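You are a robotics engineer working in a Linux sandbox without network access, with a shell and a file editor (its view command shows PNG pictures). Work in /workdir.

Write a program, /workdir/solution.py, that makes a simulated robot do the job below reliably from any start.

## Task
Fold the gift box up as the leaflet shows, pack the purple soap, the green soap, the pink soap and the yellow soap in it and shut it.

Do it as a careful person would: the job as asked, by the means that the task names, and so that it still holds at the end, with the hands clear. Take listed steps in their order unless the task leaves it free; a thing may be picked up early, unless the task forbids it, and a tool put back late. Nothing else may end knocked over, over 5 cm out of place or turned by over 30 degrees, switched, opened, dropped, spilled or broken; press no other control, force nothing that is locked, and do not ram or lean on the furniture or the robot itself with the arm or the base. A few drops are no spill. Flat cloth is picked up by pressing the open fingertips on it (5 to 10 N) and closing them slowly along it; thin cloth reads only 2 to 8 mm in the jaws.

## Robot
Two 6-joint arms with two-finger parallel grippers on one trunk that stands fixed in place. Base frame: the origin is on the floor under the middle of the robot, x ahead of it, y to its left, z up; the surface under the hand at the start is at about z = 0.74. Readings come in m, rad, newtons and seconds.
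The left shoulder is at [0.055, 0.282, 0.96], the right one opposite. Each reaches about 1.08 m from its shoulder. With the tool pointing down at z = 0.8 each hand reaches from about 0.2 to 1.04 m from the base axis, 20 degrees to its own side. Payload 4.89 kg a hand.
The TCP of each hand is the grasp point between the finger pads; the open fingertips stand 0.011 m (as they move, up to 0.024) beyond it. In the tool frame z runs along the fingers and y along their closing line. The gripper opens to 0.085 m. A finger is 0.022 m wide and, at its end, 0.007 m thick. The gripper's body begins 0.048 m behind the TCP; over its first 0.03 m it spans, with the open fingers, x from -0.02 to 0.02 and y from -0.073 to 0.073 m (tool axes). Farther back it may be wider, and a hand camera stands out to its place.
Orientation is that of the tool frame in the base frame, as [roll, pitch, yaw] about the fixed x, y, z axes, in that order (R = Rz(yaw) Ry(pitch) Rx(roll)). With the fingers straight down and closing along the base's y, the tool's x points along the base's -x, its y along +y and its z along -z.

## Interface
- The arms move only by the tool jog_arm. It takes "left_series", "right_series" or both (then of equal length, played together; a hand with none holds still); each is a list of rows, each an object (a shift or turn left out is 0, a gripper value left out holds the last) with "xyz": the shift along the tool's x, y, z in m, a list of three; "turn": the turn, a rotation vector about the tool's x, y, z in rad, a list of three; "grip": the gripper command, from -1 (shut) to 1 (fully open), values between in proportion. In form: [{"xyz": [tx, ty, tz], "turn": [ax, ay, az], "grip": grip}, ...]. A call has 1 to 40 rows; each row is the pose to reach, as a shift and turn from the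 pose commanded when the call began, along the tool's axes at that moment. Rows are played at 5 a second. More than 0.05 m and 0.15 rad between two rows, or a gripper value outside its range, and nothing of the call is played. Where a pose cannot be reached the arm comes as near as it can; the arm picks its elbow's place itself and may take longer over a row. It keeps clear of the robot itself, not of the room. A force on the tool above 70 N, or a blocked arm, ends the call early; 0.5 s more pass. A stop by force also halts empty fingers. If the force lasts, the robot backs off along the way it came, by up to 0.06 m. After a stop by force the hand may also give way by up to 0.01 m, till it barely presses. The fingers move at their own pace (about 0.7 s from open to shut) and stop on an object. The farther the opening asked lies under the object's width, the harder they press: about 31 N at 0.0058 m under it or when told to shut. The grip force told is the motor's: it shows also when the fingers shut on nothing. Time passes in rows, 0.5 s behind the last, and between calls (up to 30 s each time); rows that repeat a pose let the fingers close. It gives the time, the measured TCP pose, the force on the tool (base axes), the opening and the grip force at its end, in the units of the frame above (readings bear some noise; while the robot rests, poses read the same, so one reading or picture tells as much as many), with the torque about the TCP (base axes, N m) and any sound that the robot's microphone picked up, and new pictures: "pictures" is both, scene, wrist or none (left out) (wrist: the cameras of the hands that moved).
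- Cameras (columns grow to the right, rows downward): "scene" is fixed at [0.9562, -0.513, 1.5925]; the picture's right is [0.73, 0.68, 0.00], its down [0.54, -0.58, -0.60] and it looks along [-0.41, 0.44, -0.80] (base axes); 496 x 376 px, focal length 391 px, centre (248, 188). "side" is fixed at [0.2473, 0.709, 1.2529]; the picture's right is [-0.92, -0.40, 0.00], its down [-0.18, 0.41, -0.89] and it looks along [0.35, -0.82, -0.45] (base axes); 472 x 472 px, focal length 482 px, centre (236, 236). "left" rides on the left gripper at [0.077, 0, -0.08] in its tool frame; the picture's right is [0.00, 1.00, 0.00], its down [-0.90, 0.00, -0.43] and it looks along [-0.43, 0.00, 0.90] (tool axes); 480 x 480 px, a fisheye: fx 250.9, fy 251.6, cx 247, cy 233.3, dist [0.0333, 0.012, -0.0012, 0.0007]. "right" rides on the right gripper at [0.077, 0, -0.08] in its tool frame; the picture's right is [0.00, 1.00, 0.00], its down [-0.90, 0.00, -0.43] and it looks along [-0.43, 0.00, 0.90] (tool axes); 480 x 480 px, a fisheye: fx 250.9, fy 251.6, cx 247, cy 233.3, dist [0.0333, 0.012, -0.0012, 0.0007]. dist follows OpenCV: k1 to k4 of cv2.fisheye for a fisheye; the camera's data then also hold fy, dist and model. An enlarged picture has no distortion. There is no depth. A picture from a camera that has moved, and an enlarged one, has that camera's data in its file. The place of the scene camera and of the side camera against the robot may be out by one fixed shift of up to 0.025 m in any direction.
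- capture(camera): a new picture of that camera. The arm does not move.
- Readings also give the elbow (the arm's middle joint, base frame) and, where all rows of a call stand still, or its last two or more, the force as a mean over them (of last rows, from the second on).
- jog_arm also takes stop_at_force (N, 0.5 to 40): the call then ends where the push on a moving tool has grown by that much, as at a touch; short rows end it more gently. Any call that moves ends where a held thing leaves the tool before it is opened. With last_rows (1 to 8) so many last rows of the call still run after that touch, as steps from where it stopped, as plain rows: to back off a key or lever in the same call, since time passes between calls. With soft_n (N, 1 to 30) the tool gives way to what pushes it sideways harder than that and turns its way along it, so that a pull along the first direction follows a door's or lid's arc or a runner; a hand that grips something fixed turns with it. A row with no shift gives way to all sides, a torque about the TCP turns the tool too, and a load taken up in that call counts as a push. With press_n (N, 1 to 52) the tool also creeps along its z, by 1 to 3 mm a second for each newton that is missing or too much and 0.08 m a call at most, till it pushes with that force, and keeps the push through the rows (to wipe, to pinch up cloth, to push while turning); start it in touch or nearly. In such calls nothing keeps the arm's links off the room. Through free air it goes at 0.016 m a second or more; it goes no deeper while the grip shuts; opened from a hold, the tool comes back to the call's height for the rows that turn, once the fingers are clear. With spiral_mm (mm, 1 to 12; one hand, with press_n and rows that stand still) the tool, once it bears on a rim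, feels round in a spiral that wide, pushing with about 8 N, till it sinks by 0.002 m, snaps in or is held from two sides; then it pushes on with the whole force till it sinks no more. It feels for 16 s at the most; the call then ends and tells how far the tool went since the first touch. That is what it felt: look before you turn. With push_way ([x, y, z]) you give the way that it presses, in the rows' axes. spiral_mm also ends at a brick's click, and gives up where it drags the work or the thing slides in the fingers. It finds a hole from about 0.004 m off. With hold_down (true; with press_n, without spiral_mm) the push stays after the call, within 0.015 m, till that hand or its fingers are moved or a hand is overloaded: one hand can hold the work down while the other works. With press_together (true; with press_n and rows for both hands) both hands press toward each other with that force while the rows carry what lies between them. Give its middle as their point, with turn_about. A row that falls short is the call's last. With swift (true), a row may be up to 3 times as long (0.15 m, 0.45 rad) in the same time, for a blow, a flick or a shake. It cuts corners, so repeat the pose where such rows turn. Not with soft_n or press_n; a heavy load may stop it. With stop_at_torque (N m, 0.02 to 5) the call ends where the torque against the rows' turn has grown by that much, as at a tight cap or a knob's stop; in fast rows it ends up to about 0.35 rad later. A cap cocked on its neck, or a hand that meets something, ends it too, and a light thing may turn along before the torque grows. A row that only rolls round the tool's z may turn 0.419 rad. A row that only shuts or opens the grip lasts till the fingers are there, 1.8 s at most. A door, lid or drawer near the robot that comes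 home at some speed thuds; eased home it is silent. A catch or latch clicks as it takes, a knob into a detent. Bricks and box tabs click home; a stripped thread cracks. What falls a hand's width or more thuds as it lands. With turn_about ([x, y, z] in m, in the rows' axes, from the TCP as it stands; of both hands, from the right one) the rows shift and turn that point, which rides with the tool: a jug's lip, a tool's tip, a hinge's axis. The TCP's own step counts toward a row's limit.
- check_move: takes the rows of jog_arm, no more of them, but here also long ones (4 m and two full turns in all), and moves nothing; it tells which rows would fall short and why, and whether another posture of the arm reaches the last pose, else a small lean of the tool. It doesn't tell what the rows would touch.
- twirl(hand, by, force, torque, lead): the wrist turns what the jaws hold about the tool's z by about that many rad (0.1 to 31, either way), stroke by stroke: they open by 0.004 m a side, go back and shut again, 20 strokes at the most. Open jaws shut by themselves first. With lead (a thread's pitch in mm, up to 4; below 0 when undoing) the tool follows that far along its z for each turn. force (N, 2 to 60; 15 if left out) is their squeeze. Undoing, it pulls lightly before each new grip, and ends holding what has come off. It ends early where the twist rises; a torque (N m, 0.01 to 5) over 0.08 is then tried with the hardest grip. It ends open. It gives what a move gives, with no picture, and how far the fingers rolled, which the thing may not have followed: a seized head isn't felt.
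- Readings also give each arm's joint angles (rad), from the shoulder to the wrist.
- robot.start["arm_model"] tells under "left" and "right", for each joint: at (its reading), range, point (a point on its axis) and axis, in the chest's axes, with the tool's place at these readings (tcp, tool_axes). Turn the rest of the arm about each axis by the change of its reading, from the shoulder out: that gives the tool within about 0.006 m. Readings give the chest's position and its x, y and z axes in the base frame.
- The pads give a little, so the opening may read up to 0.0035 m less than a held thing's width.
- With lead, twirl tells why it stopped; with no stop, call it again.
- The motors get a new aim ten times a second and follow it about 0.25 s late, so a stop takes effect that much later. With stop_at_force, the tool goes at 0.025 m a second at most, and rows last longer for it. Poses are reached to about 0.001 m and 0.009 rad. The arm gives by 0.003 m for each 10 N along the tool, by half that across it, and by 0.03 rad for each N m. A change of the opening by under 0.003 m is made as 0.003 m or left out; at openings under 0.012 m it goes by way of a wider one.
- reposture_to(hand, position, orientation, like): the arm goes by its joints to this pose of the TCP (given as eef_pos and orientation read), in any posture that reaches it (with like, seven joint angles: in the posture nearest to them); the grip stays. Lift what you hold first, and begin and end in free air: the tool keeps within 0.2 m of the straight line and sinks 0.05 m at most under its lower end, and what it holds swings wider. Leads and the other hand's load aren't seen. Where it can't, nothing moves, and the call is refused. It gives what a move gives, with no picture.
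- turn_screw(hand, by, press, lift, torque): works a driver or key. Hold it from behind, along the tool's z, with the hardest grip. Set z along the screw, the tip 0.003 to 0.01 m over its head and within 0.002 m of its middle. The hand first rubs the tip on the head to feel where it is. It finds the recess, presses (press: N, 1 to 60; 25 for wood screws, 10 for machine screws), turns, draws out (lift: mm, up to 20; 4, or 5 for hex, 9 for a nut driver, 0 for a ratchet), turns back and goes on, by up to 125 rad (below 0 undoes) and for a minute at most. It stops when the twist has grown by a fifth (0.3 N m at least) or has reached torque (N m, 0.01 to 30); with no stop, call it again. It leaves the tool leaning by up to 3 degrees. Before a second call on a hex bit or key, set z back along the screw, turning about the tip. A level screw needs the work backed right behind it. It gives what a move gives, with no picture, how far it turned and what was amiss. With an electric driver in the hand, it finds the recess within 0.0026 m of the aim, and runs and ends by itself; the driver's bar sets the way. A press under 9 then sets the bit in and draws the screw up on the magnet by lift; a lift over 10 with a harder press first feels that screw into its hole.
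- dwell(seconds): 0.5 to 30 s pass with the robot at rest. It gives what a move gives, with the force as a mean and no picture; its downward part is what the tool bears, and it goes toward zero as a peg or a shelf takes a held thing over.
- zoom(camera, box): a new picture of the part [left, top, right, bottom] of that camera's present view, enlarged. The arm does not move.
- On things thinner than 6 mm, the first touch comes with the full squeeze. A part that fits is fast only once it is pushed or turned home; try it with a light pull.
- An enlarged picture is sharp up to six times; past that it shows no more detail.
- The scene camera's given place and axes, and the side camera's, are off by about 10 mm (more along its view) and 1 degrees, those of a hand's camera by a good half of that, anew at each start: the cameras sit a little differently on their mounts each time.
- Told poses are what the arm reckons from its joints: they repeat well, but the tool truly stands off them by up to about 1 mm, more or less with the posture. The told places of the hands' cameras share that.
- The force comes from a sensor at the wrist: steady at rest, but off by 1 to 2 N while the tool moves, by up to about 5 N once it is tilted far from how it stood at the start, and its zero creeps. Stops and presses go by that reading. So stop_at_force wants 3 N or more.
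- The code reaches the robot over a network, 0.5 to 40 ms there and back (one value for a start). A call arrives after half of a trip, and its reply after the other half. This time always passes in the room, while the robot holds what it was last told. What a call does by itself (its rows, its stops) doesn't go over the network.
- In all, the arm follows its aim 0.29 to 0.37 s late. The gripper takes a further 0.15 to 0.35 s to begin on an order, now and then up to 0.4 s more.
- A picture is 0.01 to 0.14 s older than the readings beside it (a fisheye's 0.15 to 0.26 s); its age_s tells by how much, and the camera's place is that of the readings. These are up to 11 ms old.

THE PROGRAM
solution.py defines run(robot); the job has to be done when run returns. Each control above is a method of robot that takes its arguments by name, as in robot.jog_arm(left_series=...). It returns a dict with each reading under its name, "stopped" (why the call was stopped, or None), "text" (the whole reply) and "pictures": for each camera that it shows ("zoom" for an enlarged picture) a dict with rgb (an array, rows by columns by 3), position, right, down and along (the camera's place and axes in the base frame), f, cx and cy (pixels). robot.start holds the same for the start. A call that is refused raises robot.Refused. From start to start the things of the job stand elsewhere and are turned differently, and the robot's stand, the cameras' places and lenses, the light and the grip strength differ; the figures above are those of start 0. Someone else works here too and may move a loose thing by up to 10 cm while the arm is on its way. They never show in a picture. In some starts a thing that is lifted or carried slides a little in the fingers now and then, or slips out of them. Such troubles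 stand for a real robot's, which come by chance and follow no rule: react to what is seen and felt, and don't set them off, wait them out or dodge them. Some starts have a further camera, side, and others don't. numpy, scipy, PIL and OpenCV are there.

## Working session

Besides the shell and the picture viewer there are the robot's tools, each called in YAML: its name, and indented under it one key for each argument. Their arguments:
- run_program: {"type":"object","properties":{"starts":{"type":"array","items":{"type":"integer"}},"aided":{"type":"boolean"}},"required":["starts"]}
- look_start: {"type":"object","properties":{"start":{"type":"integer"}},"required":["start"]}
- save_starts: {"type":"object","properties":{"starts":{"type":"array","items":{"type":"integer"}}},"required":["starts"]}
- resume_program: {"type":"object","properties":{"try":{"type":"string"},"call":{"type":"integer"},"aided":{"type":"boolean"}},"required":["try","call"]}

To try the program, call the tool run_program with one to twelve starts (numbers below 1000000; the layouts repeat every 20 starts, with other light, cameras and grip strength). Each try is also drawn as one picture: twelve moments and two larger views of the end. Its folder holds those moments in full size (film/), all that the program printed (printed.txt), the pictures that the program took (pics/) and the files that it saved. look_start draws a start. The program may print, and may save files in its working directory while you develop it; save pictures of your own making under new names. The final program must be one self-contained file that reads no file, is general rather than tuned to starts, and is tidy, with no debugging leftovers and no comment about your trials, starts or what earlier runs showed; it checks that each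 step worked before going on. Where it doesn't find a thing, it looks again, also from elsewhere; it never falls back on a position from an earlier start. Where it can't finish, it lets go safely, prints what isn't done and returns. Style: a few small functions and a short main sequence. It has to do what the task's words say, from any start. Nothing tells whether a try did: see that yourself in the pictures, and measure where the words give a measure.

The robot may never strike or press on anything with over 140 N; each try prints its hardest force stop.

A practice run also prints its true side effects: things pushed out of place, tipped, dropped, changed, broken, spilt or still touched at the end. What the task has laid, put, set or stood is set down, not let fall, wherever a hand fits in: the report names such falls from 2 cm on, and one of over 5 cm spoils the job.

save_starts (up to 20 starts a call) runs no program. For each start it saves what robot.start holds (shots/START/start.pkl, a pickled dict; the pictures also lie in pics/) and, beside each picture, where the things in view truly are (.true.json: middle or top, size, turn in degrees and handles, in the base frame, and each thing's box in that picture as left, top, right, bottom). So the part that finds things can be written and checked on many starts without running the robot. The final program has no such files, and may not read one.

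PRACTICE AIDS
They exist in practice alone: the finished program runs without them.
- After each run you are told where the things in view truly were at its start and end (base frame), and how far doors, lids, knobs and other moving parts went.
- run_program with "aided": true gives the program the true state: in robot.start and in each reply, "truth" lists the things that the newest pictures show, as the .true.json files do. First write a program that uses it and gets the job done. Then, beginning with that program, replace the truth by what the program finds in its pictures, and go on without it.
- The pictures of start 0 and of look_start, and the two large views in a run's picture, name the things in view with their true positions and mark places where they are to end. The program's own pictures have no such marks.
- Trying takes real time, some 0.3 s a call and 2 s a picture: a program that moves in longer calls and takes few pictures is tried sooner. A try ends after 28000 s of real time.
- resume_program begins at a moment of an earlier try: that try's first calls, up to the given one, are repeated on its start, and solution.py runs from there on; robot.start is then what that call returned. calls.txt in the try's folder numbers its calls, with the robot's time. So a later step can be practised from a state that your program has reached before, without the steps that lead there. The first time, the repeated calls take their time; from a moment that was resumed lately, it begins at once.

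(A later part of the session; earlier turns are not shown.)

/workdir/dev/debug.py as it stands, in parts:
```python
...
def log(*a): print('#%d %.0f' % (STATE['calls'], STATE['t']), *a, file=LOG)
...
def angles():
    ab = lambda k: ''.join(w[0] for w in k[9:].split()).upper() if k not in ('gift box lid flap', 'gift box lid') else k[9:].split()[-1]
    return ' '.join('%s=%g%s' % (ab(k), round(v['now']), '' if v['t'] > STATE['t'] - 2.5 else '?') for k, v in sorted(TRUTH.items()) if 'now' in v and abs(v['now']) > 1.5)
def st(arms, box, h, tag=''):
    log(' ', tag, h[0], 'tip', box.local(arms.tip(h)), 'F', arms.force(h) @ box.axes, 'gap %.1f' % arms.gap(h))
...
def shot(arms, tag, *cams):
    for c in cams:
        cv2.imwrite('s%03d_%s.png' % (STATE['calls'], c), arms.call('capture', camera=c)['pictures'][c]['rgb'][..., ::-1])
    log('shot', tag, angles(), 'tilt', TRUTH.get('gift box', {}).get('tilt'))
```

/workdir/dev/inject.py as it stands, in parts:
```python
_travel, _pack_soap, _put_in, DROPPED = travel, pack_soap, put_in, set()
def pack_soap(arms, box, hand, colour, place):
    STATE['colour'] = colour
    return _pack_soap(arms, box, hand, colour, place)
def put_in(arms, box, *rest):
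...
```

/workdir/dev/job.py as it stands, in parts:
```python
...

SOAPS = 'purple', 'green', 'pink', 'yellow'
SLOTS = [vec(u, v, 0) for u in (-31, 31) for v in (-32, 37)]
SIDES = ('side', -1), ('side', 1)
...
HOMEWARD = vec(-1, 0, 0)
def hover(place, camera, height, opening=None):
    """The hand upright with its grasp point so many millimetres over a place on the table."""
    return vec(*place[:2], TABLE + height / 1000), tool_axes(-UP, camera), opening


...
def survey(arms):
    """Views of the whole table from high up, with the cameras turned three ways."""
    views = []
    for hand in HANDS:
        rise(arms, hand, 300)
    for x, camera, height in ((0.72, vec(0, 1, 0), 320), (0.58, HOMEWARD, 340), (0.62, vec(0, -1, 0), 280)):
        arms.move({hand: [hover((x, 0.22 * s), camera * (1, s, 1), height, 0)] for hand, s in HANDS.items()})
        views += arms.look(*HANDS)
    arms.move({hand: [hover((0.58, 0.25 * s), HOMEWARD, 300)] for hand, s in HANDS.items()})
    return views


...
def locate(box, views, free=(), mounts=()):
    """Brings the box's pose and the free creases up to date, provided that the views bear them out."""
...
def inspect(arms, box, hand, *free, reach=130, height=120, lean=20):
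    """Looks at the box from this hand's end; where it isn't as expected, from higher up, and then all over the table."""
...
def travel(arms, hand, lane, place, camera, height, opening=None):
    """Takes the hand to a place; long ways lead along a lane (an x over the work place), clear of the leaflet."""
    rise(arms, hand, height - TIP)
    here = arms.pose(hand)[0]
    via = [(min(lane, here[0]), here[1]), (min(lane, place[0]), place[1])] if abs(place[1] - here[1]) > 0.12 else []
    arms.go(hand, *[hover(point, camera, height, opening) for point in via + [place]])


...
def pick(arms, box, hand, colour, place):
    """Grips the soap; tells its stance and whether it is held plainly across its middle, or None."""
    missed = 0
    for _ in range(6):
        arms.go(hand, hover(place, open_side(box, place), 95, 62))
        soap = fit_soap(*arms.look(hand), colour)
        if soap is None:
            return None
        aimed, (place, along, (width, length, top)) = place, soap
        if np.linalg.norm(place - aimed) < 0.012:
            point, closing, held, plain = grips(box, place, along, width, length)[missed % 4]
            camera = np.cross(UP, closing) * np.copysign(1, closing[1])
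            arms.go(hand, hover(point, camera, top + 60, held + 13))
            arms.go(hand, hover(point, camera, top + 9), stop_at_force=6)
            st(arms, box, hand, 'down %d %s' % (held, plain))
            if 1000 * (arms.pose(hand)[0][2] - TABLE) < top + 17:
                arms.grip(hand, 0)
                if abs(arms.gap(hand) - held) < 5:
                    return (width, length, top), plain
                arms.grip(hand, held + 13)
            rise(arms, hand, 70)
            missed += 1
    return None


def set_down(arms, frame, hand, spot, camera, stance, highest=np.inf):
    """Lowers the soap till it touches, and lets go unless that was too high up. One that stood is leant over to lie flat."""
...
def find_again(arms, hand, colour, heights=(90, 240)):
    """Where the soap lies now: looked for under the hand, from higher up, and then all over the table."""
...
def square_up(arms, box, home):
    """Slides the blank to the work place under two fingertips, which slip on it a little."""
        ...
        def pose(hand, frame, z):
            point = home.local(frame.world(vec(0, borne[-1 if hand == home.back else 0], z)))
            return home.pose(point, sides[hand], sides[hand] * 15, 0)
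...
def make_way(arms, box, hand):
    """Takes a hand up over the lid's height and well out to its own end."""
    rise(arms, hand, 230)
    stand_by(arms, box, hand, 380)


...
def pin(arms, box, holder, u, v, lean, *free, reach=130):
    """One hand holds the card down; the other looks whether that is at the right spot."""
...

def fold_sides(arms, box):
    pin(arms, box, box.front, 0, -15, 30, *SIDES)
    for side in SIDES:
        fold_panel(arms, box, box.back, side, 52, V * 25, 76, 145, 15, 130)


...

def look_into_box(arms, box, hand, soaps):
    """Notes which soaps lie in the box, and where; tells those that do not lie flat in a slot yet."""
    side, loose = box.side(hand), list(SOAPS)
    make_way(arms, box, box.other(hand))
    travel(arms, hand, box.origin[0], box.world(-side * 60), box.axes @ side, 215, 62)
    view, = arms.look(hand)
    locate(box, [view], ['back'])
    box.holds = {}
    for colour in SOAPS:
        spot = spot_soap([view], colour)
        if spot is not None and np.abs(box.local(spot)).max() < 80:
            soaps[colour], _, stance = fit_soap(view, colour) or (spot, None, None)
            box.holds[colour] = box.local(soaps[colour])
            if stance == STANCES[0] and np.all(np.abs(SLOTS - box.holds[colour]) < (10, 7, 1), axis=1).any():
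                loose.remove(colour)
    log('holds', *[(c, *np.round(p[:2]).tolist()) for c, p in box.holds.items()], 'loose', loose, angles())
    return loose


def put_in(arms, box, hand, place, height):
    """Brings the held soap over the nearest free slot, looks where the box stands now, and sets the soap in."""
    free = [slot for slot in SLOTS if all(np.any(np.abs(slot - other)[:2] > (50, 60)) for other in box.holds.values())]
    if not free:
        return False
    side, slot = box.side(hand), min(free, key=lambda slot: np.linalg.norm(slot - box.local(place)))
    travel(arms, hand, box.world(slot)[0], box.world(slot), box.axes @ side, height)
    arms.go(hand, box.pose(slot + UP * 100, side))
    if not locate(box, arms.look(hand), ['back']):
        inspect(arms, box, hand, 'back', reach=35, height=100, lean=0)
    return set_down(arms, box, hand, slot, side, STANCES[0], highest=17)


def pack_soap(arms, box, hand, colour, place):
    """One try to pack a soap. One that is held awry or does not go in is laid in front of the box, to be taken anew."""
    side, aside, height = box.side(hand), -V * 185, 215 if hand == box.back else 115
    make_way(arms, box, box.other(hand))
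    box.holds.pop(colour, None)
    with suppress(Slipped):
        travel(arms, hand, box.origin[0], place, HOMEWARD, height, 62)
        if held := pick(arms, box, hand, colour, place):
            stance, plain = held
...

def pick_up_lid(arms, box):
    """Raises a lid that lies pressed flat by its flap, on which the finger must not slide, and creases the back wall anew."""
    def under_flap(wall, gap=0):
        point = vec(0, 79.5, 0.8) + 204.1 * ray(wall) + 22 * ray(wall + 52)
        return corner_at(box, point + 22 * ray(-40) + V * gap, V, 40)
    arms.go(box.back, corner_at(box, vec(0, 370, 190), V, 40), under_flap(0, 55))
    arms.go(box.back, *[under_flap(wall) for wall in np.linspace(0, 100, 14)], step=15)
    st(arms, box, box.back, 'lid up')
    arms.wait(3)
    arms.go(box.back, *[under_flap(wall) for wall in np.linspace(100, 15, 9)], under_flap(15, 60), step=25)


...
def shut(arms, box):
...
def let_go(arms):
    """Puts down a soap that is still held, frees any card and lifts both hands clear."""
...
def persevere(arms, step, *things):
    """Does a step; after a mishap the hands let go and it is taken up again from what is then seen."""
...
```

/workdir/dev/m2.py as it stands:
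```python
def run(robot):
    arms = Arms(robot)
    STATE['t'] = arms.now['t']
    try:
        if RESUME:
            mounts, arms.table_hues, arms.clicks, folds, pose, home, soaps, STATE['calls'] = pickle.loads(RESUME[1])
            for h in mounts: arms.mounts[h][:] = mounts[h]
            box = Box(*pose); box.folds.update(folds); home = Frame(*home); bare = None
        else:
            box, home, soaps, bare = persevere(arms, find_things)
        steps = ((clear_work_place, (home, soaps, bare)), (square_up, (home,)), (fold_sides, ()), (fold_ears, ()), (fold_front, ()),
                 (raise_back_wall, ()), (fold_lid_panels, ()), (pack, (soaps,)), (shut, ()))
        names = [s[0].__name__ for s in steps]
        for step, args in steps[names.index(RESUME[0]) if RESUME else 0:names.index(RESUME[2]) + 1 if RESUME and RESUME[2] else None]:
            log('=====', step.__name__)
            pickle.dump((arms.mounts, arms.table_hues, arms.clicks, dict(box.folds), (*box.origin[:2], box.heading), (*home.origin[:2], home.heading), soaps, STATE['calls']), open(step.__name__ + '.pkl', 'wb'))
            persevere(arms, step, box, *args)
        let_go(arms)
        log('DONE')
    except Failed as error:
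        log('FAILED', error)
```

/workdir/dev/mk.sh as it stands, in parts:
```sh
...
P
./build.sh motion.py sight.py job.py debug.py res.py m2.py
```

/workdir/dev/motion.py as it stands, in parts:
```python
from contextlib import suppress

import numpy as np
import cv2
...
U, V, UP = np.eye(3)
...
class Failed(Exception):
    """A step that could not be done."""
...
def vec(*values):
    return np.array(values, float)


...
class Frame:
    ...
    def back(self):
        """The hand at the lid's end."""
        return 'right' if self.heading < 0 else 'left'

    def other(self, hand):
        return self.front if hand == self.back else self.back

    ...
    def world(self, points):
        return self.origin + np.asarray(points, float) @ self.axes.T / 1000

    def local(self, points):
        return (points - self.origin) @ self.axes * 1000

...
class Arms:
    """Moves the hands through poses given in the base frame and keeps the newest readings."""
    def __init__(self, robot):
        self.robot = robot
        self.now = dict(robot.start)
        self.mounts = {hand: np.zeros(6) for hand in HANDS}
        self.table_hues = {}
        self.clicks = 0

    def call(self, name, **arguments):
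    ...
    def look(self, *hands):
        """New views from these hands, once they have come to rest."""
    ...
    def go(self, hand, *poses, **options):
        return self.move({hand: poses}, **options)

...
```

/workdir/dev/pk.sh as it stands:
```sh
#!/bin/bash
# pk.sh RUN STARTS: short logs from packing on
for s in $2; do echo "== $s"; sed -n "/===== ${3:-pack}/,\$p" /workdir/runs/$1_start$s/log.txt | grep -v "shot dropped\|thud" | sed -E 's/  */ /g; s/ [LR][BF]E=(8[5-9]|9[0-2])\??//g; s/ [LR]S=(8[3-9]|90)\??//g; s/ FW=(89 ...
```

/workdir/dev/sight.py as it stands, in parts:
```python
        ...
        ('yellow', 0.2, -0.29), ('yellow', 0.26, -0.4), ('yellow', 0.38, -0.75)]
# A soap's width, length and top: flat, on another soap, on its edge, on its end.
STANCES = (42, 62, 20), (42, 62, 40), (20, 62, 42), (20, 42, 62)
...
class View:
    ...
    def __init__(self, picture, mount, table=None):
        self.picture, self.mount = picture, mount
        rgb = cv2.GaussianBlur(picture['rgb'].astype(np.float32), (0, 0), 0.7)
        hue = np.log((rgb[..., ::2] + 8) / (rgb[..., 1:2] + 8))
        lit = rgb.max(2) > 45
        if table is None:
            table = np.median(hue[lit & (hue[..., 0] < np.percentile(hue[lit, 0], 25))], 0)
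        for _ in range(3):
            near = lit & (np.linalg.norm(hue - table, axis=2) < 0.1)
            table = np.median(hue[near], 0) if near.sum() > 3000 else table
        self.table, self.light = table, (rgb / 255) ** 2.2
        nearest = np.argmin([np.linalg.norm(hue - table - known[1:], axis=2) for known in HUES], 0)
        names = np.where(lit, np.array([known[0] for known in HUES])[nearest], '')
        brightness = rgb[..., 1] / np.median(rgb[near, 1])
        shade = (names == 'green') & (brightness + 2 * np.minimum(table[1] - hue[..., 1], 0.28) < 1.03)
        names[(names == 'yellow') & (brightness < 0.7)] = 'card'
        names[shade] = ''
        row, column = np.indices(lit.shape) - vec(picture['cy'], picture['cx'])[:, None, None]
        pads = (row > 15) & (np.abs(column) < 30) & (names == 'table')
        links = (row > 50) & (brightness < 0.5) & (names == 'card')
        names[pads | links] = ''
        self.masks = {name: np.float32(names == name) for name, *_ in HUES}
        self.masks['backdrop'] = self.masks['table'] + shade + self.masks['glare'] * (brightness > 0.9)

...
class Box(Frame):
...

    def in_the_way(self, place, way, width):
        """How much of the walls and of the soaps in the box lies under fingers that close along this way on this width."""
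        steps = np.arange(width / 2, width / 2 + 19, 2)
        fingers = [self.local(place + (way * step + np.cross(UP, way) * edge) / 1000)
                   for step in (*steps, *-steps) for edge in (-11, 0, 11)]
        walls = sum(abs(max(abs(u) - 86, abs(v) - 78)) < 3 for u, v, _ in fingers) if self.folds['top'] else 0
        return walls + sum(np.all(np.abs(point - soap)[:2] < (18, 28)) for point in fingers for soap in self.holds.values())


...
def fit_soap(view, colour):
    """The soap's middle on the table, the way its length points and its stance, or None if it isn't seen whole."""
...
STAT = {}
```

View /workdir/dev/t.png

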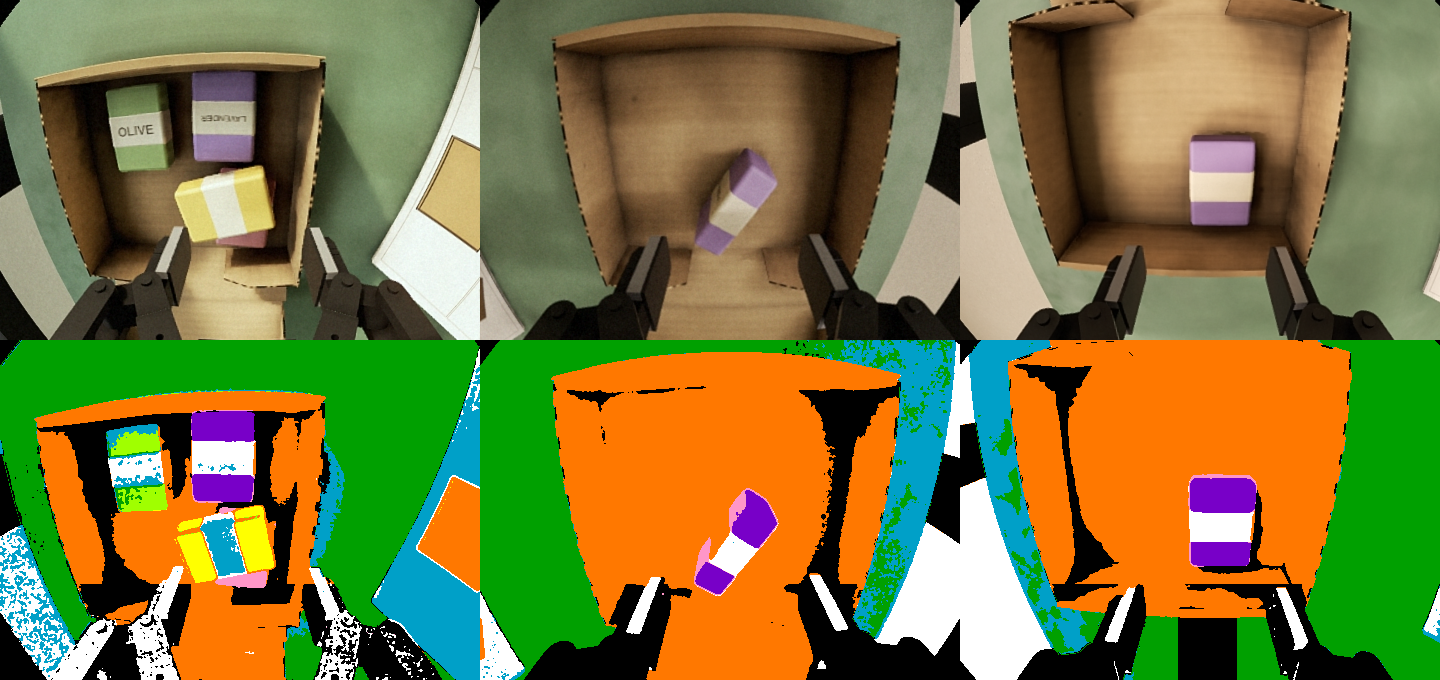

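```bash
cd /workdir/dev; python3 - <<'E'
import re
s = open('sight.py').read()
s = s.replace("""# A soap's width, length and top""", """SOAPS = 'purple', 'green', 'pink', 'yellow'
# A soap's width, length and top""")
s = s.replace("""        self.masks['backdrop'] = self.masks['table']""", """        self.masks.update({name: cv2.morphologyEx(self.masks[name], cv2.MORPH_OPEN, np.ones((3, 3))) for name in SOAPS})
        self.masks['backdrop'] = self.masks['table']""")
open('sight.py', 'w').write(s)
j = open('job.py').read()
j = j.replace("""SOAPS = 'purple', 'green', 'pink', 'yellow'
SLOTS = [vec(u, v, 0) for u in (-31, 31) for v in (-32, 37)]""", """SLOTS = [vec(u, v, 0) for u in (-31, 31) for v in (-32, 37)]""")
a = j.index('def look_into_box'); b = j.index('def pick_up_lid')
j = j[:a] + '''def look_into_box(arms, box, hand, soaps):
    """Notes where the tops of the soaps in the box are; tells those that do not lie flat in a slot yet."""
    side = box.side(hand)
    make_way(arms, box, box.other(hand))
    travel(arms, hand, box.origin[0], box.world(-side * 60), box.axes @ side, 215, 62)
    view, = arms.look(hand)
    locate(box, [view], ['back'])
    for colour in SOAPS:
        if (soap := fit_soap(view, colour)) and box.contains(soap[0]):
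            soaps[colour] = soap[0] + UP * soap[2][2] / 1000
    box.holds = {colour: box.local(place) for colour, place in soaps.items() if box.contains(place)}
    log('holds', *[(c, *np.round(p).tolist()) for c, p in box.holds.items()], angles())
    return [colour for colour, place in soaps.items()
            if not any(np.all(np.abs(slot + UP * 20 - box.local(place)) < (10, 7, 1)) for slot in SLOTS)]


def put_in(arms, box, hand, place, height):
    """Looks where the box stands now and sets the held soap into the nearest free slot; tells where its top is, or None."""
    free = [slot for slot in SLOTS if all(np.any(np.abs(slot - other)[:2] > (50, 60)) for other in box.holds.values())]
    if not free:
        return None
    side, slot = box.side(hand), min(free, key=lambda slot: np.linalg.norm(slot - box.local(place)))
    travel(arms, hand, box.world(slot)[0], box.world(slot), box.axes @ side, height)
    arms.go(hand, box.pose(slot + UP * 100, side))
    if not locate(box, arms.look(hand), ['back']):
        inspect(arms, box, hand, 'back', reach=35, height=100, lean=0)
    return box.world(slot + UP * 20) if set_down(arms, box, hand, slot, side, STANCES[0], highest=17) else None


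def pack_soap(arms, box, hand, colour, place):
    """One try to pack a soap. One that is held awry or does not go in is laid in front of the box, to be taken anew."""
    side, aside, height = box.side(hand), -V * 185, 215 if hand == box.back else 115
    make_way(arms, box, box.other(hand))
    box.holds.pop(colour, None)
    with suppress(Slipped):
        travel(arms, hand, box.origin[0], place, HOMEWARD, height, 62)
        if held := pick(arms, box, hand, colour, place):
            stance, plain = held
            if plain and stance[0] > 30 and (packed := put_in(arms, box, hand, place, height)) is not None:
                return packed
            travel(arms, hand, box.origin[0], box.world(aside), box.axes @ side, max(height, stance[2] + 95))
            set_down(arms, box, hand, aside, side, stance)
    return None


def pack(arms, box, soaps):
    """Packs the soaps. Any that lie in the box out of their slots, as after a fall, are set right first if they can be."""
    tries, hand, colour = dict.fromkeys(SOAPS, 0), box.front, None
    while loose := [soap for soap in look_into_box(arms, box, hand, soaps) if soap not in box.holds or tries[soap] < 5]:
        colour = min(loose, key=lambda soap: (tries[soap] // 3, soap not in box.holds, soap != colour))
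        if tries[colour] == 8:
            raise Failed(f'the {colour} soap is not in the box')
        tries[colour] += 1
        hand = box.back if box.local(soaps[colour])[1] > 100 else box.front
        packed = pack_soap(arms, box, hand, colour, soaps[colour])
        soaps[colour] = find_again(arms, hand, colour, (90, 240) if tries[colour] < 4 else ()) if packed is None else packed


''' + j[b:]
j = j.replace("if np.linalg.norm(place - aimed) < 0.012:", "if np.hypot(*(place - aimed)[:2]) < 0.012:")
open('job.py', 'w').write(j)
s = open('sight.py').read()
s = s.replace('''    def in_the_way(self''', '''    def contains(self, place):
        return np.abs(self.local(place)).max() < 80

    def in_the_way(self''')
open('sight.py', 'w').write(s)
E
cd ..; dev/pk.sh 050 "163 171 173 164 179" | grep -v "pink NONE r32\|top20 r[01] err .* z12 tilt \(0\|180\)$\| ok err " | cut -c1-125
```

```text
== 163
357 ===== pack
363 holds loose ['purple', 'green', 'pink', 'yellow'] BW=29 lid=4
368 v37 purple top20 r0 err [-4 -0] 1 z10 tilt 0
370 down 42 True l [67 -361 5] gap 55.1
376 INJECT purple [30 -57 0 ]
377 soaps (16, -33, 12, 0)
384 holds ('purple', 18.0, -33.0) ('pink', 23.0, -39.0) loose ['purple', 'green', 'pink', 'yellow'] BW=29 lid=
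392 down 42 False l [23 -47 5] gap 54.7
394 !! stopped in row 3 (left hand): the held thing left the tool
401 holds ('purple', 16.0, -38.0) ('pink', 17.0, -21.0) loose ['purple', 'green', 'pink', 'yellow'] BW=29 lid=
409 down 42 False l [19 -53 5] gap 55.1
414 set l [-0 -184 5] gap 42.1
424 holds loose ['purple', 'green', 'pink', 'yellow'] BW=29 lid=4
429 v47 green top20 r0 err [-2 -1] -0 z10 tilt 0
432 v48 green top20 r0 err [-2 -1] 0 z10 tilt 0
434 down 42 True l [-39 -365 4] gap 55.1
437 !! stopped in row 4 (left hand): the held thing left the tool
444 holds loose ['purple', 'green', 'pink', 'yellow'] BW=29 lid=4
449 v50 green top20 r0 err [-2 -0] 2 z10 tilt 0
451 down 42 True l [-24 -376 5 ] gap 55.4
459 set l [-31 -31 6] gap 42.1
466 holds ('green', -29.0, -30.0) loose ['purple', 'pink', 'yellow'] BW=29 lid=4
471 v54 pink NONE r1.3
497 holds ('green', -29.0, -30.0) loose ['purple', 'pink', 'yellow'] BW=29 lid=4
503 v57 pink top20 r1 err [-4 -0] 1 z10 tilt 0
505 down 42 True r [-22 496 5 ] gap 54.7
511 INJECT pink [-29 67 0 ]
512 soaps (-7, -169, 10, 0) (-34, -27, 12, 0) (21, 30, 12, 180)
518 holds ('green', -26.0, -33.0) ('pink', 31.0, 21.0) loose ['purple', 'pink', 'yellow'] BW=29 LBE=84 lid=4?
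526 down 42 True l [32 19 5] gap 55.1
534 set l [30 37 5] gap 42.1
541 holds ('green', -27.0, -33.0) ('pink', 34.0, 41.0) loose ['purple', 'yellow'] BW=29 LBE=84 lid=4
547 v66 yellow top20 r0 err [-2 -0] -2 z10 tilt 0
550 v67 yellow top20 r0 err [-2 -0] 0 z10 tilt 0
552 down 42 True r [72 419 4] gap 54.7
558 INJECT yellow [-26 50 0 ]
559 soaps (-9, -177, 10, 0) (-29, -34, 12, 0) (31, 39, 12, 180) (-25, 38, 12, 0)
565 holds ('green', -27.0, -33.0) ('pink', 33.0, 40.0) ('yellow', -23.0, 38.0) loose ['purple'] BW=29 LBE=84 l
571 v72 purple top20 r0 err [-3 0] 1 z10 tilt 0
574 v73 purple top20 r0 err [-3 -0] 1 z10 tilt 0
576 down 42 True l [-3 -177 5] gap 54.7
584 set l [30 -32 7] gap 42.1
591 holds ('purple', 33.0, -31.0) ('green', -27.0, -33.0) ('pink', 34.0, 40.0) ('yellow', -23.0, 38.0) loose [
591 ===== shut
598 upright r [-0 87 152] gap 0.0
606 top l [-0 -54 56] gap 0.0
618 DONE
== 171
354 ===== pack
360 holds loose ['purple', 'green', 'pink', 'yellow'] BW=29 lid=4
365 v35 purple top20 r0 err [-1 -1 ] 1 z10 tilt 0
368 v36 purple top20 r0 err [-1 -0] 1 z10 tilt 0
370 down 42 True l [115 -416 5] gap 55.2
376 INJECT purple [28 -77 0 ]
377 soaps (110, -147, 10, 180)
384 holds loose ['purple', 'green', 'pink', 'yellow'] BW=29 lid=4
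389 v38 purple top20 r0 err [-1 -0] -0 z10 tilt 180
391 down 42 True l [108 -148 5] gap 55.5
399 set l [31 -31 12] gap 41.8
406 holds ('purple', 32.0, -29.0) loose ['green', 'pink', 'yellow'] BW=29 lid=4
411 v42 green top20 r0 err [0 -0] 1 z10 tilt 0
413 down 42 True l [-104 -453 4] gap 55.2
419 INJECT green [-27 -47 0 ]
420 soaps (33, -30, 12, 180) (-12, 22, 12, 180)
427 holds ('purple', 31.0, -29.0) ('green', -13.0, 22.0) loose ['green', 'pink', 'yellow'] BW=29 lid=4
435 down 42 True l [-13 21 5] gap 55.2
444 set l [-31 37 5] gap 41.8
451 holds ('purple', 31.0, -29.0) ('green', -32.0, 38.0) loose ['pink', 'yellow'] BW=29 lid=4
457 v51 pink top20 r0 err [-4 -0] -1 z10 tilt 0
459 down 42 True r [41 416 5] gap 55.5
465 INJECT pink [27 99 0 ]
466 soaps (33, -31, 12, 180) (-33, 35, 12, 180) (13, 93, 12, 0)
472 holds ('purple', 32.0, -29.0) ('green', -33.0, 36.0) loose ['pink', 'yellow'] lid=6?
479 down 42 False r [18 111 5] gap 55.2
484 set r [-0 -185 3] gap 41.8
494 holds ('purple', 32.0, -29.0) ('green', -33.0, 35.0) loose ['pink', 'yellow'] lid=6?
500 v59 pink top20 r0 err [-1 -1] -1 z10 tilt 0
503 v60 pink top20 r0 err [-1 -1] 1 z10 tilt 0
505 down 42 True l [1 -201 4] gap 55.2
508 !! stopped in row 6 (left hand): the held thing left the tool
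515 holds ('purple', 32.0, -29.0) ('green', -34.0, 36.0) loose ['pink', 'yellow'] lid=6?
521 v64 yellow top20 r0 err [-3 -0 ] 0 z10 tilt 0
523 down 42 True r [-97 419 5 ] gap 54.9
529 INJECT yellow [37 66 0 ]
530 soaps (30, -30, 12, 180) (-55, 29, 12, 180) (-7, -121, 10, 0) (-10, 75, 12, 180)
536 holds ('purple', 34.0, -29.0) ('green', -47.0, 32.0) ('yellow', -1.0, 76.0) loose ['green', 'pink', 'yello
544 down 62 False l [-3 77 5] gap 75.6
549 set l [-0 -185 3] gap 62.0
559 holds ('purple', 35.0, -29.0) ('green', -47.0, 33.0) loose ['green', 'pink', 'yellow'] lid=5? RS=92
566 down 42 False l [-43 18 9] gap 55.2
571 set l [0 -185 27] gap 42.5
581 holds ('purple', 35.0, -29.0) loose ['green', 'pink', 'yellow'] lid=5? RS=92
586 v76 yellow NONE r7.2
594 holds ('purple', 35.0, -29.0) loose ['green', 'pink', 'yellow'] lid=5? RS=92
599 v79 yellow NONE r6.5
618 holds ('purple', 35.0, -29.0) loose ['green', 'pink', 'yellow'] lid=5? RS=92
623 v82 yellow NONE r6.5
631 holds ('purple', 35.0, -29.0) loose ['green', 'pink', 'yellow'] lid=5? RS=92
636 v85 yellow NONE r6.6
644 holds ('purple', 35.0, -29.0) loose ['green', 'pink', 'yellow'] lid=5? RS=92
649 v88 green top40 r0 err [-0 -0] -1 z30 tilt 180
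651 down 42 True l [3 -169 25] gap 54.9
659 set l [-31 -31 6] gap 41.8
666 holds ('purple', 35.0, -29.0) ('green', -32.0, -31.0) loose ['pink', 'yellow'] lid=5? RS=92
671 v93 pink top20 r0 err [1 0] -2 z10 tilt 0
673 down 42 True l [-3 -121 4] gap 55.2
681 set l [-31 36 6] gap 41.8
688 holds ('purple', 35.0, -29.0) ('green', -32.0, -31.0) ('pink', -34.0, 38.0) loose ['yellow'] lid=5? RS=92
693 v99 yellow top20 r0 err [-0 -0] -0 z10 tilt 180
696 v100 yellow top20 r0 err [-0 -0] -0 z10 tilt 180
698 down 42 True l [4 -186 4] gap 55.2
701 !! stopped in row 1 (left hand): the held thing left the tool
708 holds ('purple', 35.0, -29.0) ('green', -32.0, -31.0) ('pink', -34.0, 38.0) loose ['yellow'] lid=5? RS=92
713 v105 yellow top20 r0 err [-0 -0] 0 z10 tilt 180
715 down 42 True l [7 -189 5] gap 55.2
723 set l [30 37 6] gap 41.8
730 holds ('purple', 35.0, -29.0) ('green', -32.0, -31.0) ('pink', -33.0, 38.0) ('yellow', 30.0, 39.0) loose [
730 ===== shut
737 lid up r [-1 33 205] gap 0.0
747 upright r [-0 87 153] gap 0.0
755 top l [0 -54 57 ] gap 0.0
767 DONE
== 173
338 ===== pack
344 holds loose ['purple', 'green', 'pink', 'yellow'] BW=29 lid=4
350 v34 purple top20 r0 err [-3 -1] -1 z10 tilt 0
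352 down 42 True l [-49 495 4] gap 55.2
358 INJECT purple [-37 66 0 ]
359 soaps (3, 26, 23, 90)
365 v36 purple top42 r2 err [-1 -0] 0 z23 tilt 90
365 holds ('purple', 3.0, 25.0) loose ['purple', 'green', 'pink', 'yellow'] BW=29 lid=4?
371 v37 purple top42 r0 err [0 -4] 4 z23 tilt 90
373 down 20 True r [1 19 27] gap 33.2
378 set r [0 -184 25] gap 20.0
388 holds loose ['purple', 'green', 'pink', 'yellow'] BW=29? lid=4?
393 v39 purple top20 r0 err [1 -0] 1 z22 tilt 136
396 v40 purple top20 r0 err [0 -0] 1 z22 tilt 136
398 down 42 True r [2 -180 4] gap 54.8
407 set r [-31 -32 6] gap 42.0
414 holds ('purple', -31.0, -34.0) ('pink', -25.0, -17.0) loose ['green', 'pink', 'yellow'] BW=29 lid=4
419 v45 pink top62 r0 err [-8 97] 12 z10 tilt 0
422 v46 pink top20 r0 err [-4 4] -2 z10 tilt 0
425 v47 pink top20 r0 err [-4 0] 1 z10 tilt 0
427 down 42 True r [-28 -297 5] gap 54.8
429 !! stopped in row 3 (right hand): the held thing left the tool
436 holds ('purple', -31.0, -34.0) loose ['green', 'pink', 'yellow'] BW=29 lid=4
441 v50 pink top20 r0 err [-5 0] 1 z10 tilt 0
443 down 42 True r [-16 -300 5] gap 54.8
451 set r [31 -31 7 ] gap 42.0
458 holds ('purple', -31.0, -34.0) ('pink', 32.0, -28.0) loose ['green', 'yellow'] BW=29 lid=4
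464 v55 green top20 r0 err [-3 -1] 0 z10 tilt 0
466 down 42 True l [-235 245 4] gap 54.8
472 INJECT green [-31 41 0 ]
473 soaps (-31, -32, 12, 180) (-32, 33, 12, 0) (32, -26, 12, 0)
479 holds ('purple', -32.0, -33.0) ('green', -33.0, 32.0) ('pink', 33.0, -28.0) loose ['yellow'] BW=29 lid=4
485 v60 yellow top20 r0 err [-5 0] 1 z10 tilt 0
487 down 42 True r [-181 -382 5 ] gap 55.2
489 !! stopped in row 3 (right hand): the held thing left the tool
496 holds ('purple', -31.0, -33.0) ('green', -32.0, 31.0) ('pink', 33.0, -28.0) loose ['yellow'] BW=29 lid=4
501 v65 yellow top20 r0 err [-4 0] 2 z10 tilt 0
503 down 42 True r [-187 -379 5] gap 55.2
512 set r [30 37 7] gap 42.0
519 holds ('purple', -31.0, -33.0) ('green', -32.0, 31.0) ('pink', 32.0, -28.0) ('yellow', 31.0, 38.0) loose [
519 ===== shut
526 upright l [0 87 151] gap 0.0
534 top r [0 -54 57] gap 0.0
546 DONE
== 164
365 ===== pack
371 holds loose ['purple', 'green', 'pink', 'yellow'] BW=29 lid=4
376 v36 purple top20 r0 err [-2 -1] -1 z10 tilt 0
379 v37 purple top20 r0 err [-2 -1] -1 z10 tilt 0
381 down 42 True l [-223 -250 5] gap 55.2
387 INJECT purple [-30 -77 0 ]
388 soaps (-30, -192, 10, 180)
395 holds loose ['purple', 'green', 'pink', 'yellow'] BW=29 lid=4
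400 v39 purple top20 r0 err [-3 -1] -1 z10 tilt 180
402 down 42 True l [-27 -191 5] gap 55.2
411 set l [-31 -32 7] gap 42.0
418 holds ('purple', -31.0, -30.0) ('pink', -26.0, -10.0) loose ['green', 'pink', 'yellow'] BW=29 lid=4
434 holds ('purple', -31.0, -30.0) ('pink', -30.0, -10.0) loose ['green', 'pink', 'yellow'] BW=29 lid=4
450 holds ('purple', -31.0, -29.0) ('pink', -26.0, -10.0) loose ['green', 'pink', 'yellow'] BW=29 lid=4
466 holds ('purple', -31.0, -29.0) ('pink', -30.0, -10.0) loose ['green', 'pink', 'yellow'] BW=29 lid=4
471 v56 green top20 r0 err [-1 -1] 0 z10 tilt 0
473 down 42 True l [-23 -277 5] gap 54.8
475 !! stopped in row 3 (left hand): the held thing left the tool
482 holds ('purple', -31.0, -29.0) ('pink', -26.0, -10.0) loose ['green', 'pink', 'yellow'] BW=29 lid=4
487 v60 green top20 r0 err [-1 -0] 0 z10 tilt 0
489 down 42 True l [-15 -282 4] gap 55.2
497 set l [30 -32 6] gap 42.0
504 holds ('purple', -31.0, -29.0) ('green', 32.0, -28.0) ('pink', -30.0, -14.0) loose ['pink', 'yellow'] BW=2
510 v66 yellow top20 r0 err [-1 -0] 1 z10 tilt 0
512 down 42 True r [33 498 5] gap 55.6
518 INJECT yellow [25 69 0 ]
519 soaps (-30, -29, 12, 180) (33, -29, 12, 0) (-35, 35, 12, 180)
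525 holds ('purple', -31.0, -31.0) ('green', 32.0, -29.0) ('yellow', -38.0, 32.0) loose ['pink'] BW=28 lid=4?
531 v71 pink NONE r1.6
551 holds ('purple', -31.0, -31.0) ('green', 32.0, -29.0) ('pink', -17.0, -34.0) ('yellow', -39.0, 33.0) loose
556 v77 pink NONE r1.2
567 holds ('purple', -31.0, -31.0) ('green', 32.0, -29.0) ('pink', -17.0, -46.0) ('yellow', -38.0, 33.0) loose
567 ===== shut
574 upright r [-1 88 153] gap 0.0
582 top l [-0 -55 56] gap 0.0
594 DONE
== 179
338 ===== pack
344 holds loose ['purple', 'green', 'pink', 'yellow'] BW=30 lid=4
349 v33 purple top20 r1 err [-1 0] -1 z10 tilt 0
352 v34 purple top20 r1 err [-1 0] -2 z10 tilt 0
354 down 42 True l [-175 -469 4] gap 54.7
361 INJECT purple [-35 -71 0 ]
362 soaps (-27, -1, 12, 180)
369 holds ('purple', -28.0, -1.0) ('pink', -34.0, -17.0) loose ['purple', 'green', 'pink', 'yellow'] BW=30 lid
376 down 42 False l [-27 14 4] gap 55.7
382 set l [-0 -184 3] gap 41.9
392 holds loose ['purple', 'green', 'pink', 'yellow'] BW=30? lid=4?
397 v40 purple top20 r0 err [-1 1] 0 z10 tilt 180
399 down 42 True l [1 -171 5] gap 54.7
407 set l [-31 -32 7] gap 41.9
414 holds ('purple', -32.0, -32.0) ('pink', -30.0, -5.0) loose ['green', 'pink', 'yellow'] BW=30 lid=4
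430 holds ('purple', -31.0, -32.0) ('pink', -30.0, -9.0) loose ['green', 'pink', 'yellow'] BW=30 lid=4
444 holds ('purple', -32.0, -32.0) ('pink', -34.0, -8.0) loose ['green', 'pink', 'yellow'] BW=30 lid=4
458 holds ('purple', -32.0, -32.0) ('pink', -30.0, -8.0) loose ['green', 'pink', 'yellow'] BW=30 lid=4
463 v57 green top20 r0 err [-0 1] -0 z10 tilt 0
465 down 42 True l [-71 -397 4] gap 54.7
471 INJECT green [23 -36 0 ]
472 soaps (-30, -30, 12, 180) (22, -33, 12, 0)
479 holds ('purple', -31.0, -32.0) ('green', 20.0, -34.0) ('pink', -38.0, -4.0) loose ['green', 'pink', 'yello
487 down 42 True l [20 -33 17] gap 55.7
495 down 42 False l [20 -48 12] gap 55.7
500 set l [-0 -184 12] gap 42.4
510 holds ('purple', -33.0, -32.0) ('pink', -34.0, -8.0) loose ['green', 'pink', 'yellow'] BW=30 lid=4
515 v67 green top20 r0 err [-0 1] 1 z10 tilt 0
518 v68 green top20 r0 err [0 1] 1 z10 tilt 0
520 down 42 True l [1 -170 5] gap 55.2
528 set l [30 -31 7] gap 41.9
535 holds ('purple', -33.0, -32.0) ('green', 31.0, -30.0) ('pink', -30.0, -12.0) loose ['pink', 'yellow'] BW=3
541 v74 yellow top20 r0 err [-2 -0] 1 z10 tilt 0
543 down 42 True r [-90 502 5] gap 54.7
549 INJECT yellow [30 117 0 ]
550 soaps (-32, -30, 12, 180) (32, -30, 12, 0) (31, 106, 12, 0)
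556 holds ('purple', -33.0, -31.0) ('green', 30.0, -30.0) loose ['pink', 'yellow'] lid=2? RBE=95
564 down 42 True r [29 106 5] gap 55.7
573 set r [30 37 5] gap 41.9
580 holds ('purple', -33.0, -31.0) ('green', 30.0, -30.0) ('yellow', 31.0, 38.0) loose ['pink'] BW=3 lid=2?
586 v84 pink NONE r0.6
606 holds ('purple', -33.0, -32.0) ('green', 30.0, -30.0) ('pink', -30.0, -8.0) ('yellow', 31.0, 38.0) loose [
611 v90 pink NONE r0.5
620 holds ('purple', -33.0, -32.0) ('green', 30.0, -30.0) ('yellow', 31.0, 38.0) loose ['pink'] BW=3 lid=3?
625 v95 pink NONE r0.7
636 holds ('purple', -33.0, -32.0) ('green', 30.0, -29.0) ('pink', -31.0, -12.0) ('yellow', 31.0, 38.0) loose 
636 ===== shut
643 lid up r [-1 33 204] gap 0.0
653 upright r [0 88 152] gap 0.0
661 top l [-0 -55 56] gap 0.0
673 DONE
```

```bash
cd /workdir
for d in runs/050_start* runs/049_start*; do echo "== $d $(sed '/===== pack/,$d' $d/log.txt | grep -c 'press ') presses"; sed '/===== pack/,$d' $d/log.txt | grep "TROUBLE\|BAD\|NONE\|CAUGHT\|!!" | grep -v "heard: click\|heard: thud" | cut -c1-130 | head -8; done; for d in runs/050_start*; do grep "=====" $d/log.txt | awk '{printf "%s ", $2}'; echo; done
```

```text
== runs/050_start161 2 presses
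== runs/050_start163 2 presses
#37 48       !! stopped in row 2 (left hand): the held thing left the tool; the commanded pose is now the measured one
#241 435       !! stopped in row 1 (left hand): the held thing left the tool; the commanded pose is now the measured one
== runs/050_start164 2 presses
== runs/050_start168 2 presses
#204 385       !! stopped in row 3 (left hand): the held thing left the tool; the commanded pose is now the measured one
== runs/050_start171 2 presses
== runs/050_start173 2 presses
#194 351   CAUGHT r tip [ -10.3 -180.1   31.8] F [ 1.3 -1.   1.8] gap 0.0
== runs/050_start176 2 presses
#202 389       !! stopped in row 4 (right hand): the held thing left the tool; the commanded pose is now the measured one
== runs/050_start179 2 presses
#219 416       !! stopped in row 4 (left hand): the held thing left the tool; the commanded pose is now the measured one
== runs/049_start141 2 presses
== runs/049_start143 2 presses
== runs/049_start145 2 presses
#215 403       !! stopped in row 4 (left hand): the held thing left the tool; the commanded pose is now the measured one
== runs/049_start147 2 presses
== runs/049_start149 2 presses
== runs/049_start150 2 presses
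#70 96       !! stopped in row 10 (right hand): the held thing left the tool; the commanded pose is now the measured one
#208 370   CAUGHT l tip [ -10.6 -175.5   35.4] F [ 1.  -1.5  2.3] gap 0.0
== runs/049_start152 2 presses
#221 402       !! stopped in row 4 (left hand): the held thing left the tool; the commanded pose is now the measured one
== runs/049_start156 2 presses
#202 388       !! stopped in row 4 (right hand): the held thing left the tool; the commanded pose is now the measured one
29 58 90 193 312 433 504 629 1027 
27 92 122 236 352 471 541 658 1005 
28 111 142 244 360 480 549 686 988 
28 53 83 187 301 423 492 615 925 
27 104 137 241 360 482 552 676 1256 
28 56 98 199 312 443 512 634 913 
28 53 84 188 307 429 500 625 1035 
28 80 111 215 333 456 525 649 1106 
```

```bash
cd /workdir/dev; python3 - <<'E'
j = open('job.py').read()
def rep(a, b):
    global j
    assert j.count(a) == 1, (j.count(a), a)
    j = j.replace(a, b)
rep('''    """Views of the whole table from high up, with the cameras turned three ways."""
    views = []
''', '''    """Views of the whole table from high up, with the cameras turned three ways; the next survey is from elsewhere."""
    views, y = [], next(arms.vantages)
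''')
rep("hover((x, 0.22 * s), camera", "hover((x, y * s), camera")
rep('''def fold_sides(arms, box):
    pin(''', '''def fold_sides(arms, box, home):
    if all(box.folds[side] < 13 for side in SIDES):
        square_up(arms, box, home)
    pin(''')
a = j.index('def pack_soap'); b = j.index('def pick_up_lid')
j = j[:a] + '''def spare_spot(box, soaps):
    """A free spot on the table in front of the box."""
    spots = [vec(u, -185, 0) for u in (0, 90, -90)]
    return max(spots, key=lambda spot: min(85, *(np.linalg.norm(box.local(place) - spot) for place in soaps)))


def pack_soap(arms, box, hand, soaps, colour):
    """One try to pack a soap. One that is held awry or does not go in is laid in front of the box, to be taken anew."""
    side, place, height = box.side(hand), soaps[colour], 215 if hand == box.back else 115
    make_way(arms, box, box.other(hand))
    box.holds.pop(colour, None)
    with suppress(Slipped):
        travel(arms, hand, box.origin[0], place, HOMEWARD, height, 62)
        if held := pick(arms, box, hand, colour, place):
            stance, plain = held
            if plain and stance[0] > 30 and (packed := put_in(arms, box, hand, place, height)) is not None:
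                return packed
            aside = spare_spot(box, soaps.values())
            travel(arms, hand, box.origin[0], box.world(aside), box.axes @ side, max(height, stance[2] + 95))
            set_down(arms, box, hand, aside, side, stance)
    return None


def pack(arms, box, soaps):
    """Packs the soaps. Any that lie in the box out of their slots, as after a fall, are set right first if they can be."""
    tries, hand, colour = dict.fromkeys(SOAPS, 0), box.front, None
    while loose := [soap for soap in look_into_box(arms, box, hand, soaps) if soap not in box.holds or tries[soap] < 5]:
        colour = min(loose, key=lambda soap: (tries[soap] // 4, soap not in box.holds, soap != colour))
        if tries[colour] == 8:
            raise Failed(f'the {colour} soap is not in the box')
        tries[colour] += 1
        hand = box.back if box.local(soaps[colour])[1] > 100 else box.front
        packed = pack_soap(arms, box, hand, soaps, colour)
        soaps[colour] = find_again(arms, hand, colour, (90, 240) if tries[colour] < 4 else ()) if packed is None else packed


''' + j[b:]
open('job.py', 'w').write(j)
m = open('motion.py').read()
m = m.replace("from contextlib import suppress\n", "from contextlib import suppress\nfrom itertools import cycle\n")
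m = m.replace("        self.table_hues = {}\n", "        self.table_hues = {}\n        self.vantages = cycle((0.22, 0.32))\n")
open('motion.py', 'w').write(m)
s = open('m2.py').read()
s = s.replace("(square_up, (home,)), (fold_sides, ())", "(fold_sides, (home,))")
open('m2.py', 'w').write(s)
s = open('inject.py').read()
s = s.replace("def pack_soap(arms, box, hand, colour, place):", "def pack_soap(arms, box, hand, soaps, colour):").replace("_pack_soap(arms, box, hand, colour, place)", "_pack_soap(arms, box, hand, soaps, colour)")
open('inject.py', 'w').write(s)
E
cat > head.py <<'E'
"""Folds the gift box as its leaflet shows, packs the four soaps and shuts the lid.

The hand cameras fit a model of the card blank to its outline; touches give the heights. The blank is first slid to a
work place along the table's near edge. There one hand holds it while the other lifts a panel and folds it past square,
as the card springs back. Lengths are millimetres in the box's frame and metres in the base frame; angles are degrees.
"""
E
cat > main.py <<'E'


def run(robot):
    arms = Arms(robot)
    try:
        box, home, soaps, bare = persevere(arms, find_things)
        persevere(arms, clear_work_place, box, home, soaps, bare)
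        persevere(arms, fold_sides, box, home)
        for fold in (fold_ears, fold_front, raise_back_wall, fold_lid_panels):
            persevere(arms, fold, box)
        persevere(arms, pack, box, soaps)
        persevere(arms, shut, box)
    except Failed as trouble:
        print(f'Not done, and neither are the steps after it - {trouble}.')
        return
    let_go(arms)
    print('The box is folded, packed and shut.')
E
cat > final.sh <<'E'
#!/bin/bash
# builds the final program without the logging
cd /workdir/dev
cat head.py motion.py sight.py job.py main.py | grep -v "^ *st(arms\|^ *log(\|^ *STAT\|^ *shot(" > ../solution.py
python3 -m py_compile ../solution.py; wc -l ../solution.py; grep -n "STAT\|log(\| st(\|shot(" ../solution.py
E
chmod +x final.sh
cat > m3.py <<'E'


def run(robot):
    arms = Arms(robot); next(arms.vantages)
    box, home, soaps, bare = persevere(arms, find_things)
    log(home.origin, {c: p[:2] * 1000 for c, p in soaps.items()})
E
./build.sh motion.py sight.py job.py debug.py m3.py
```

```text
(no output)
```

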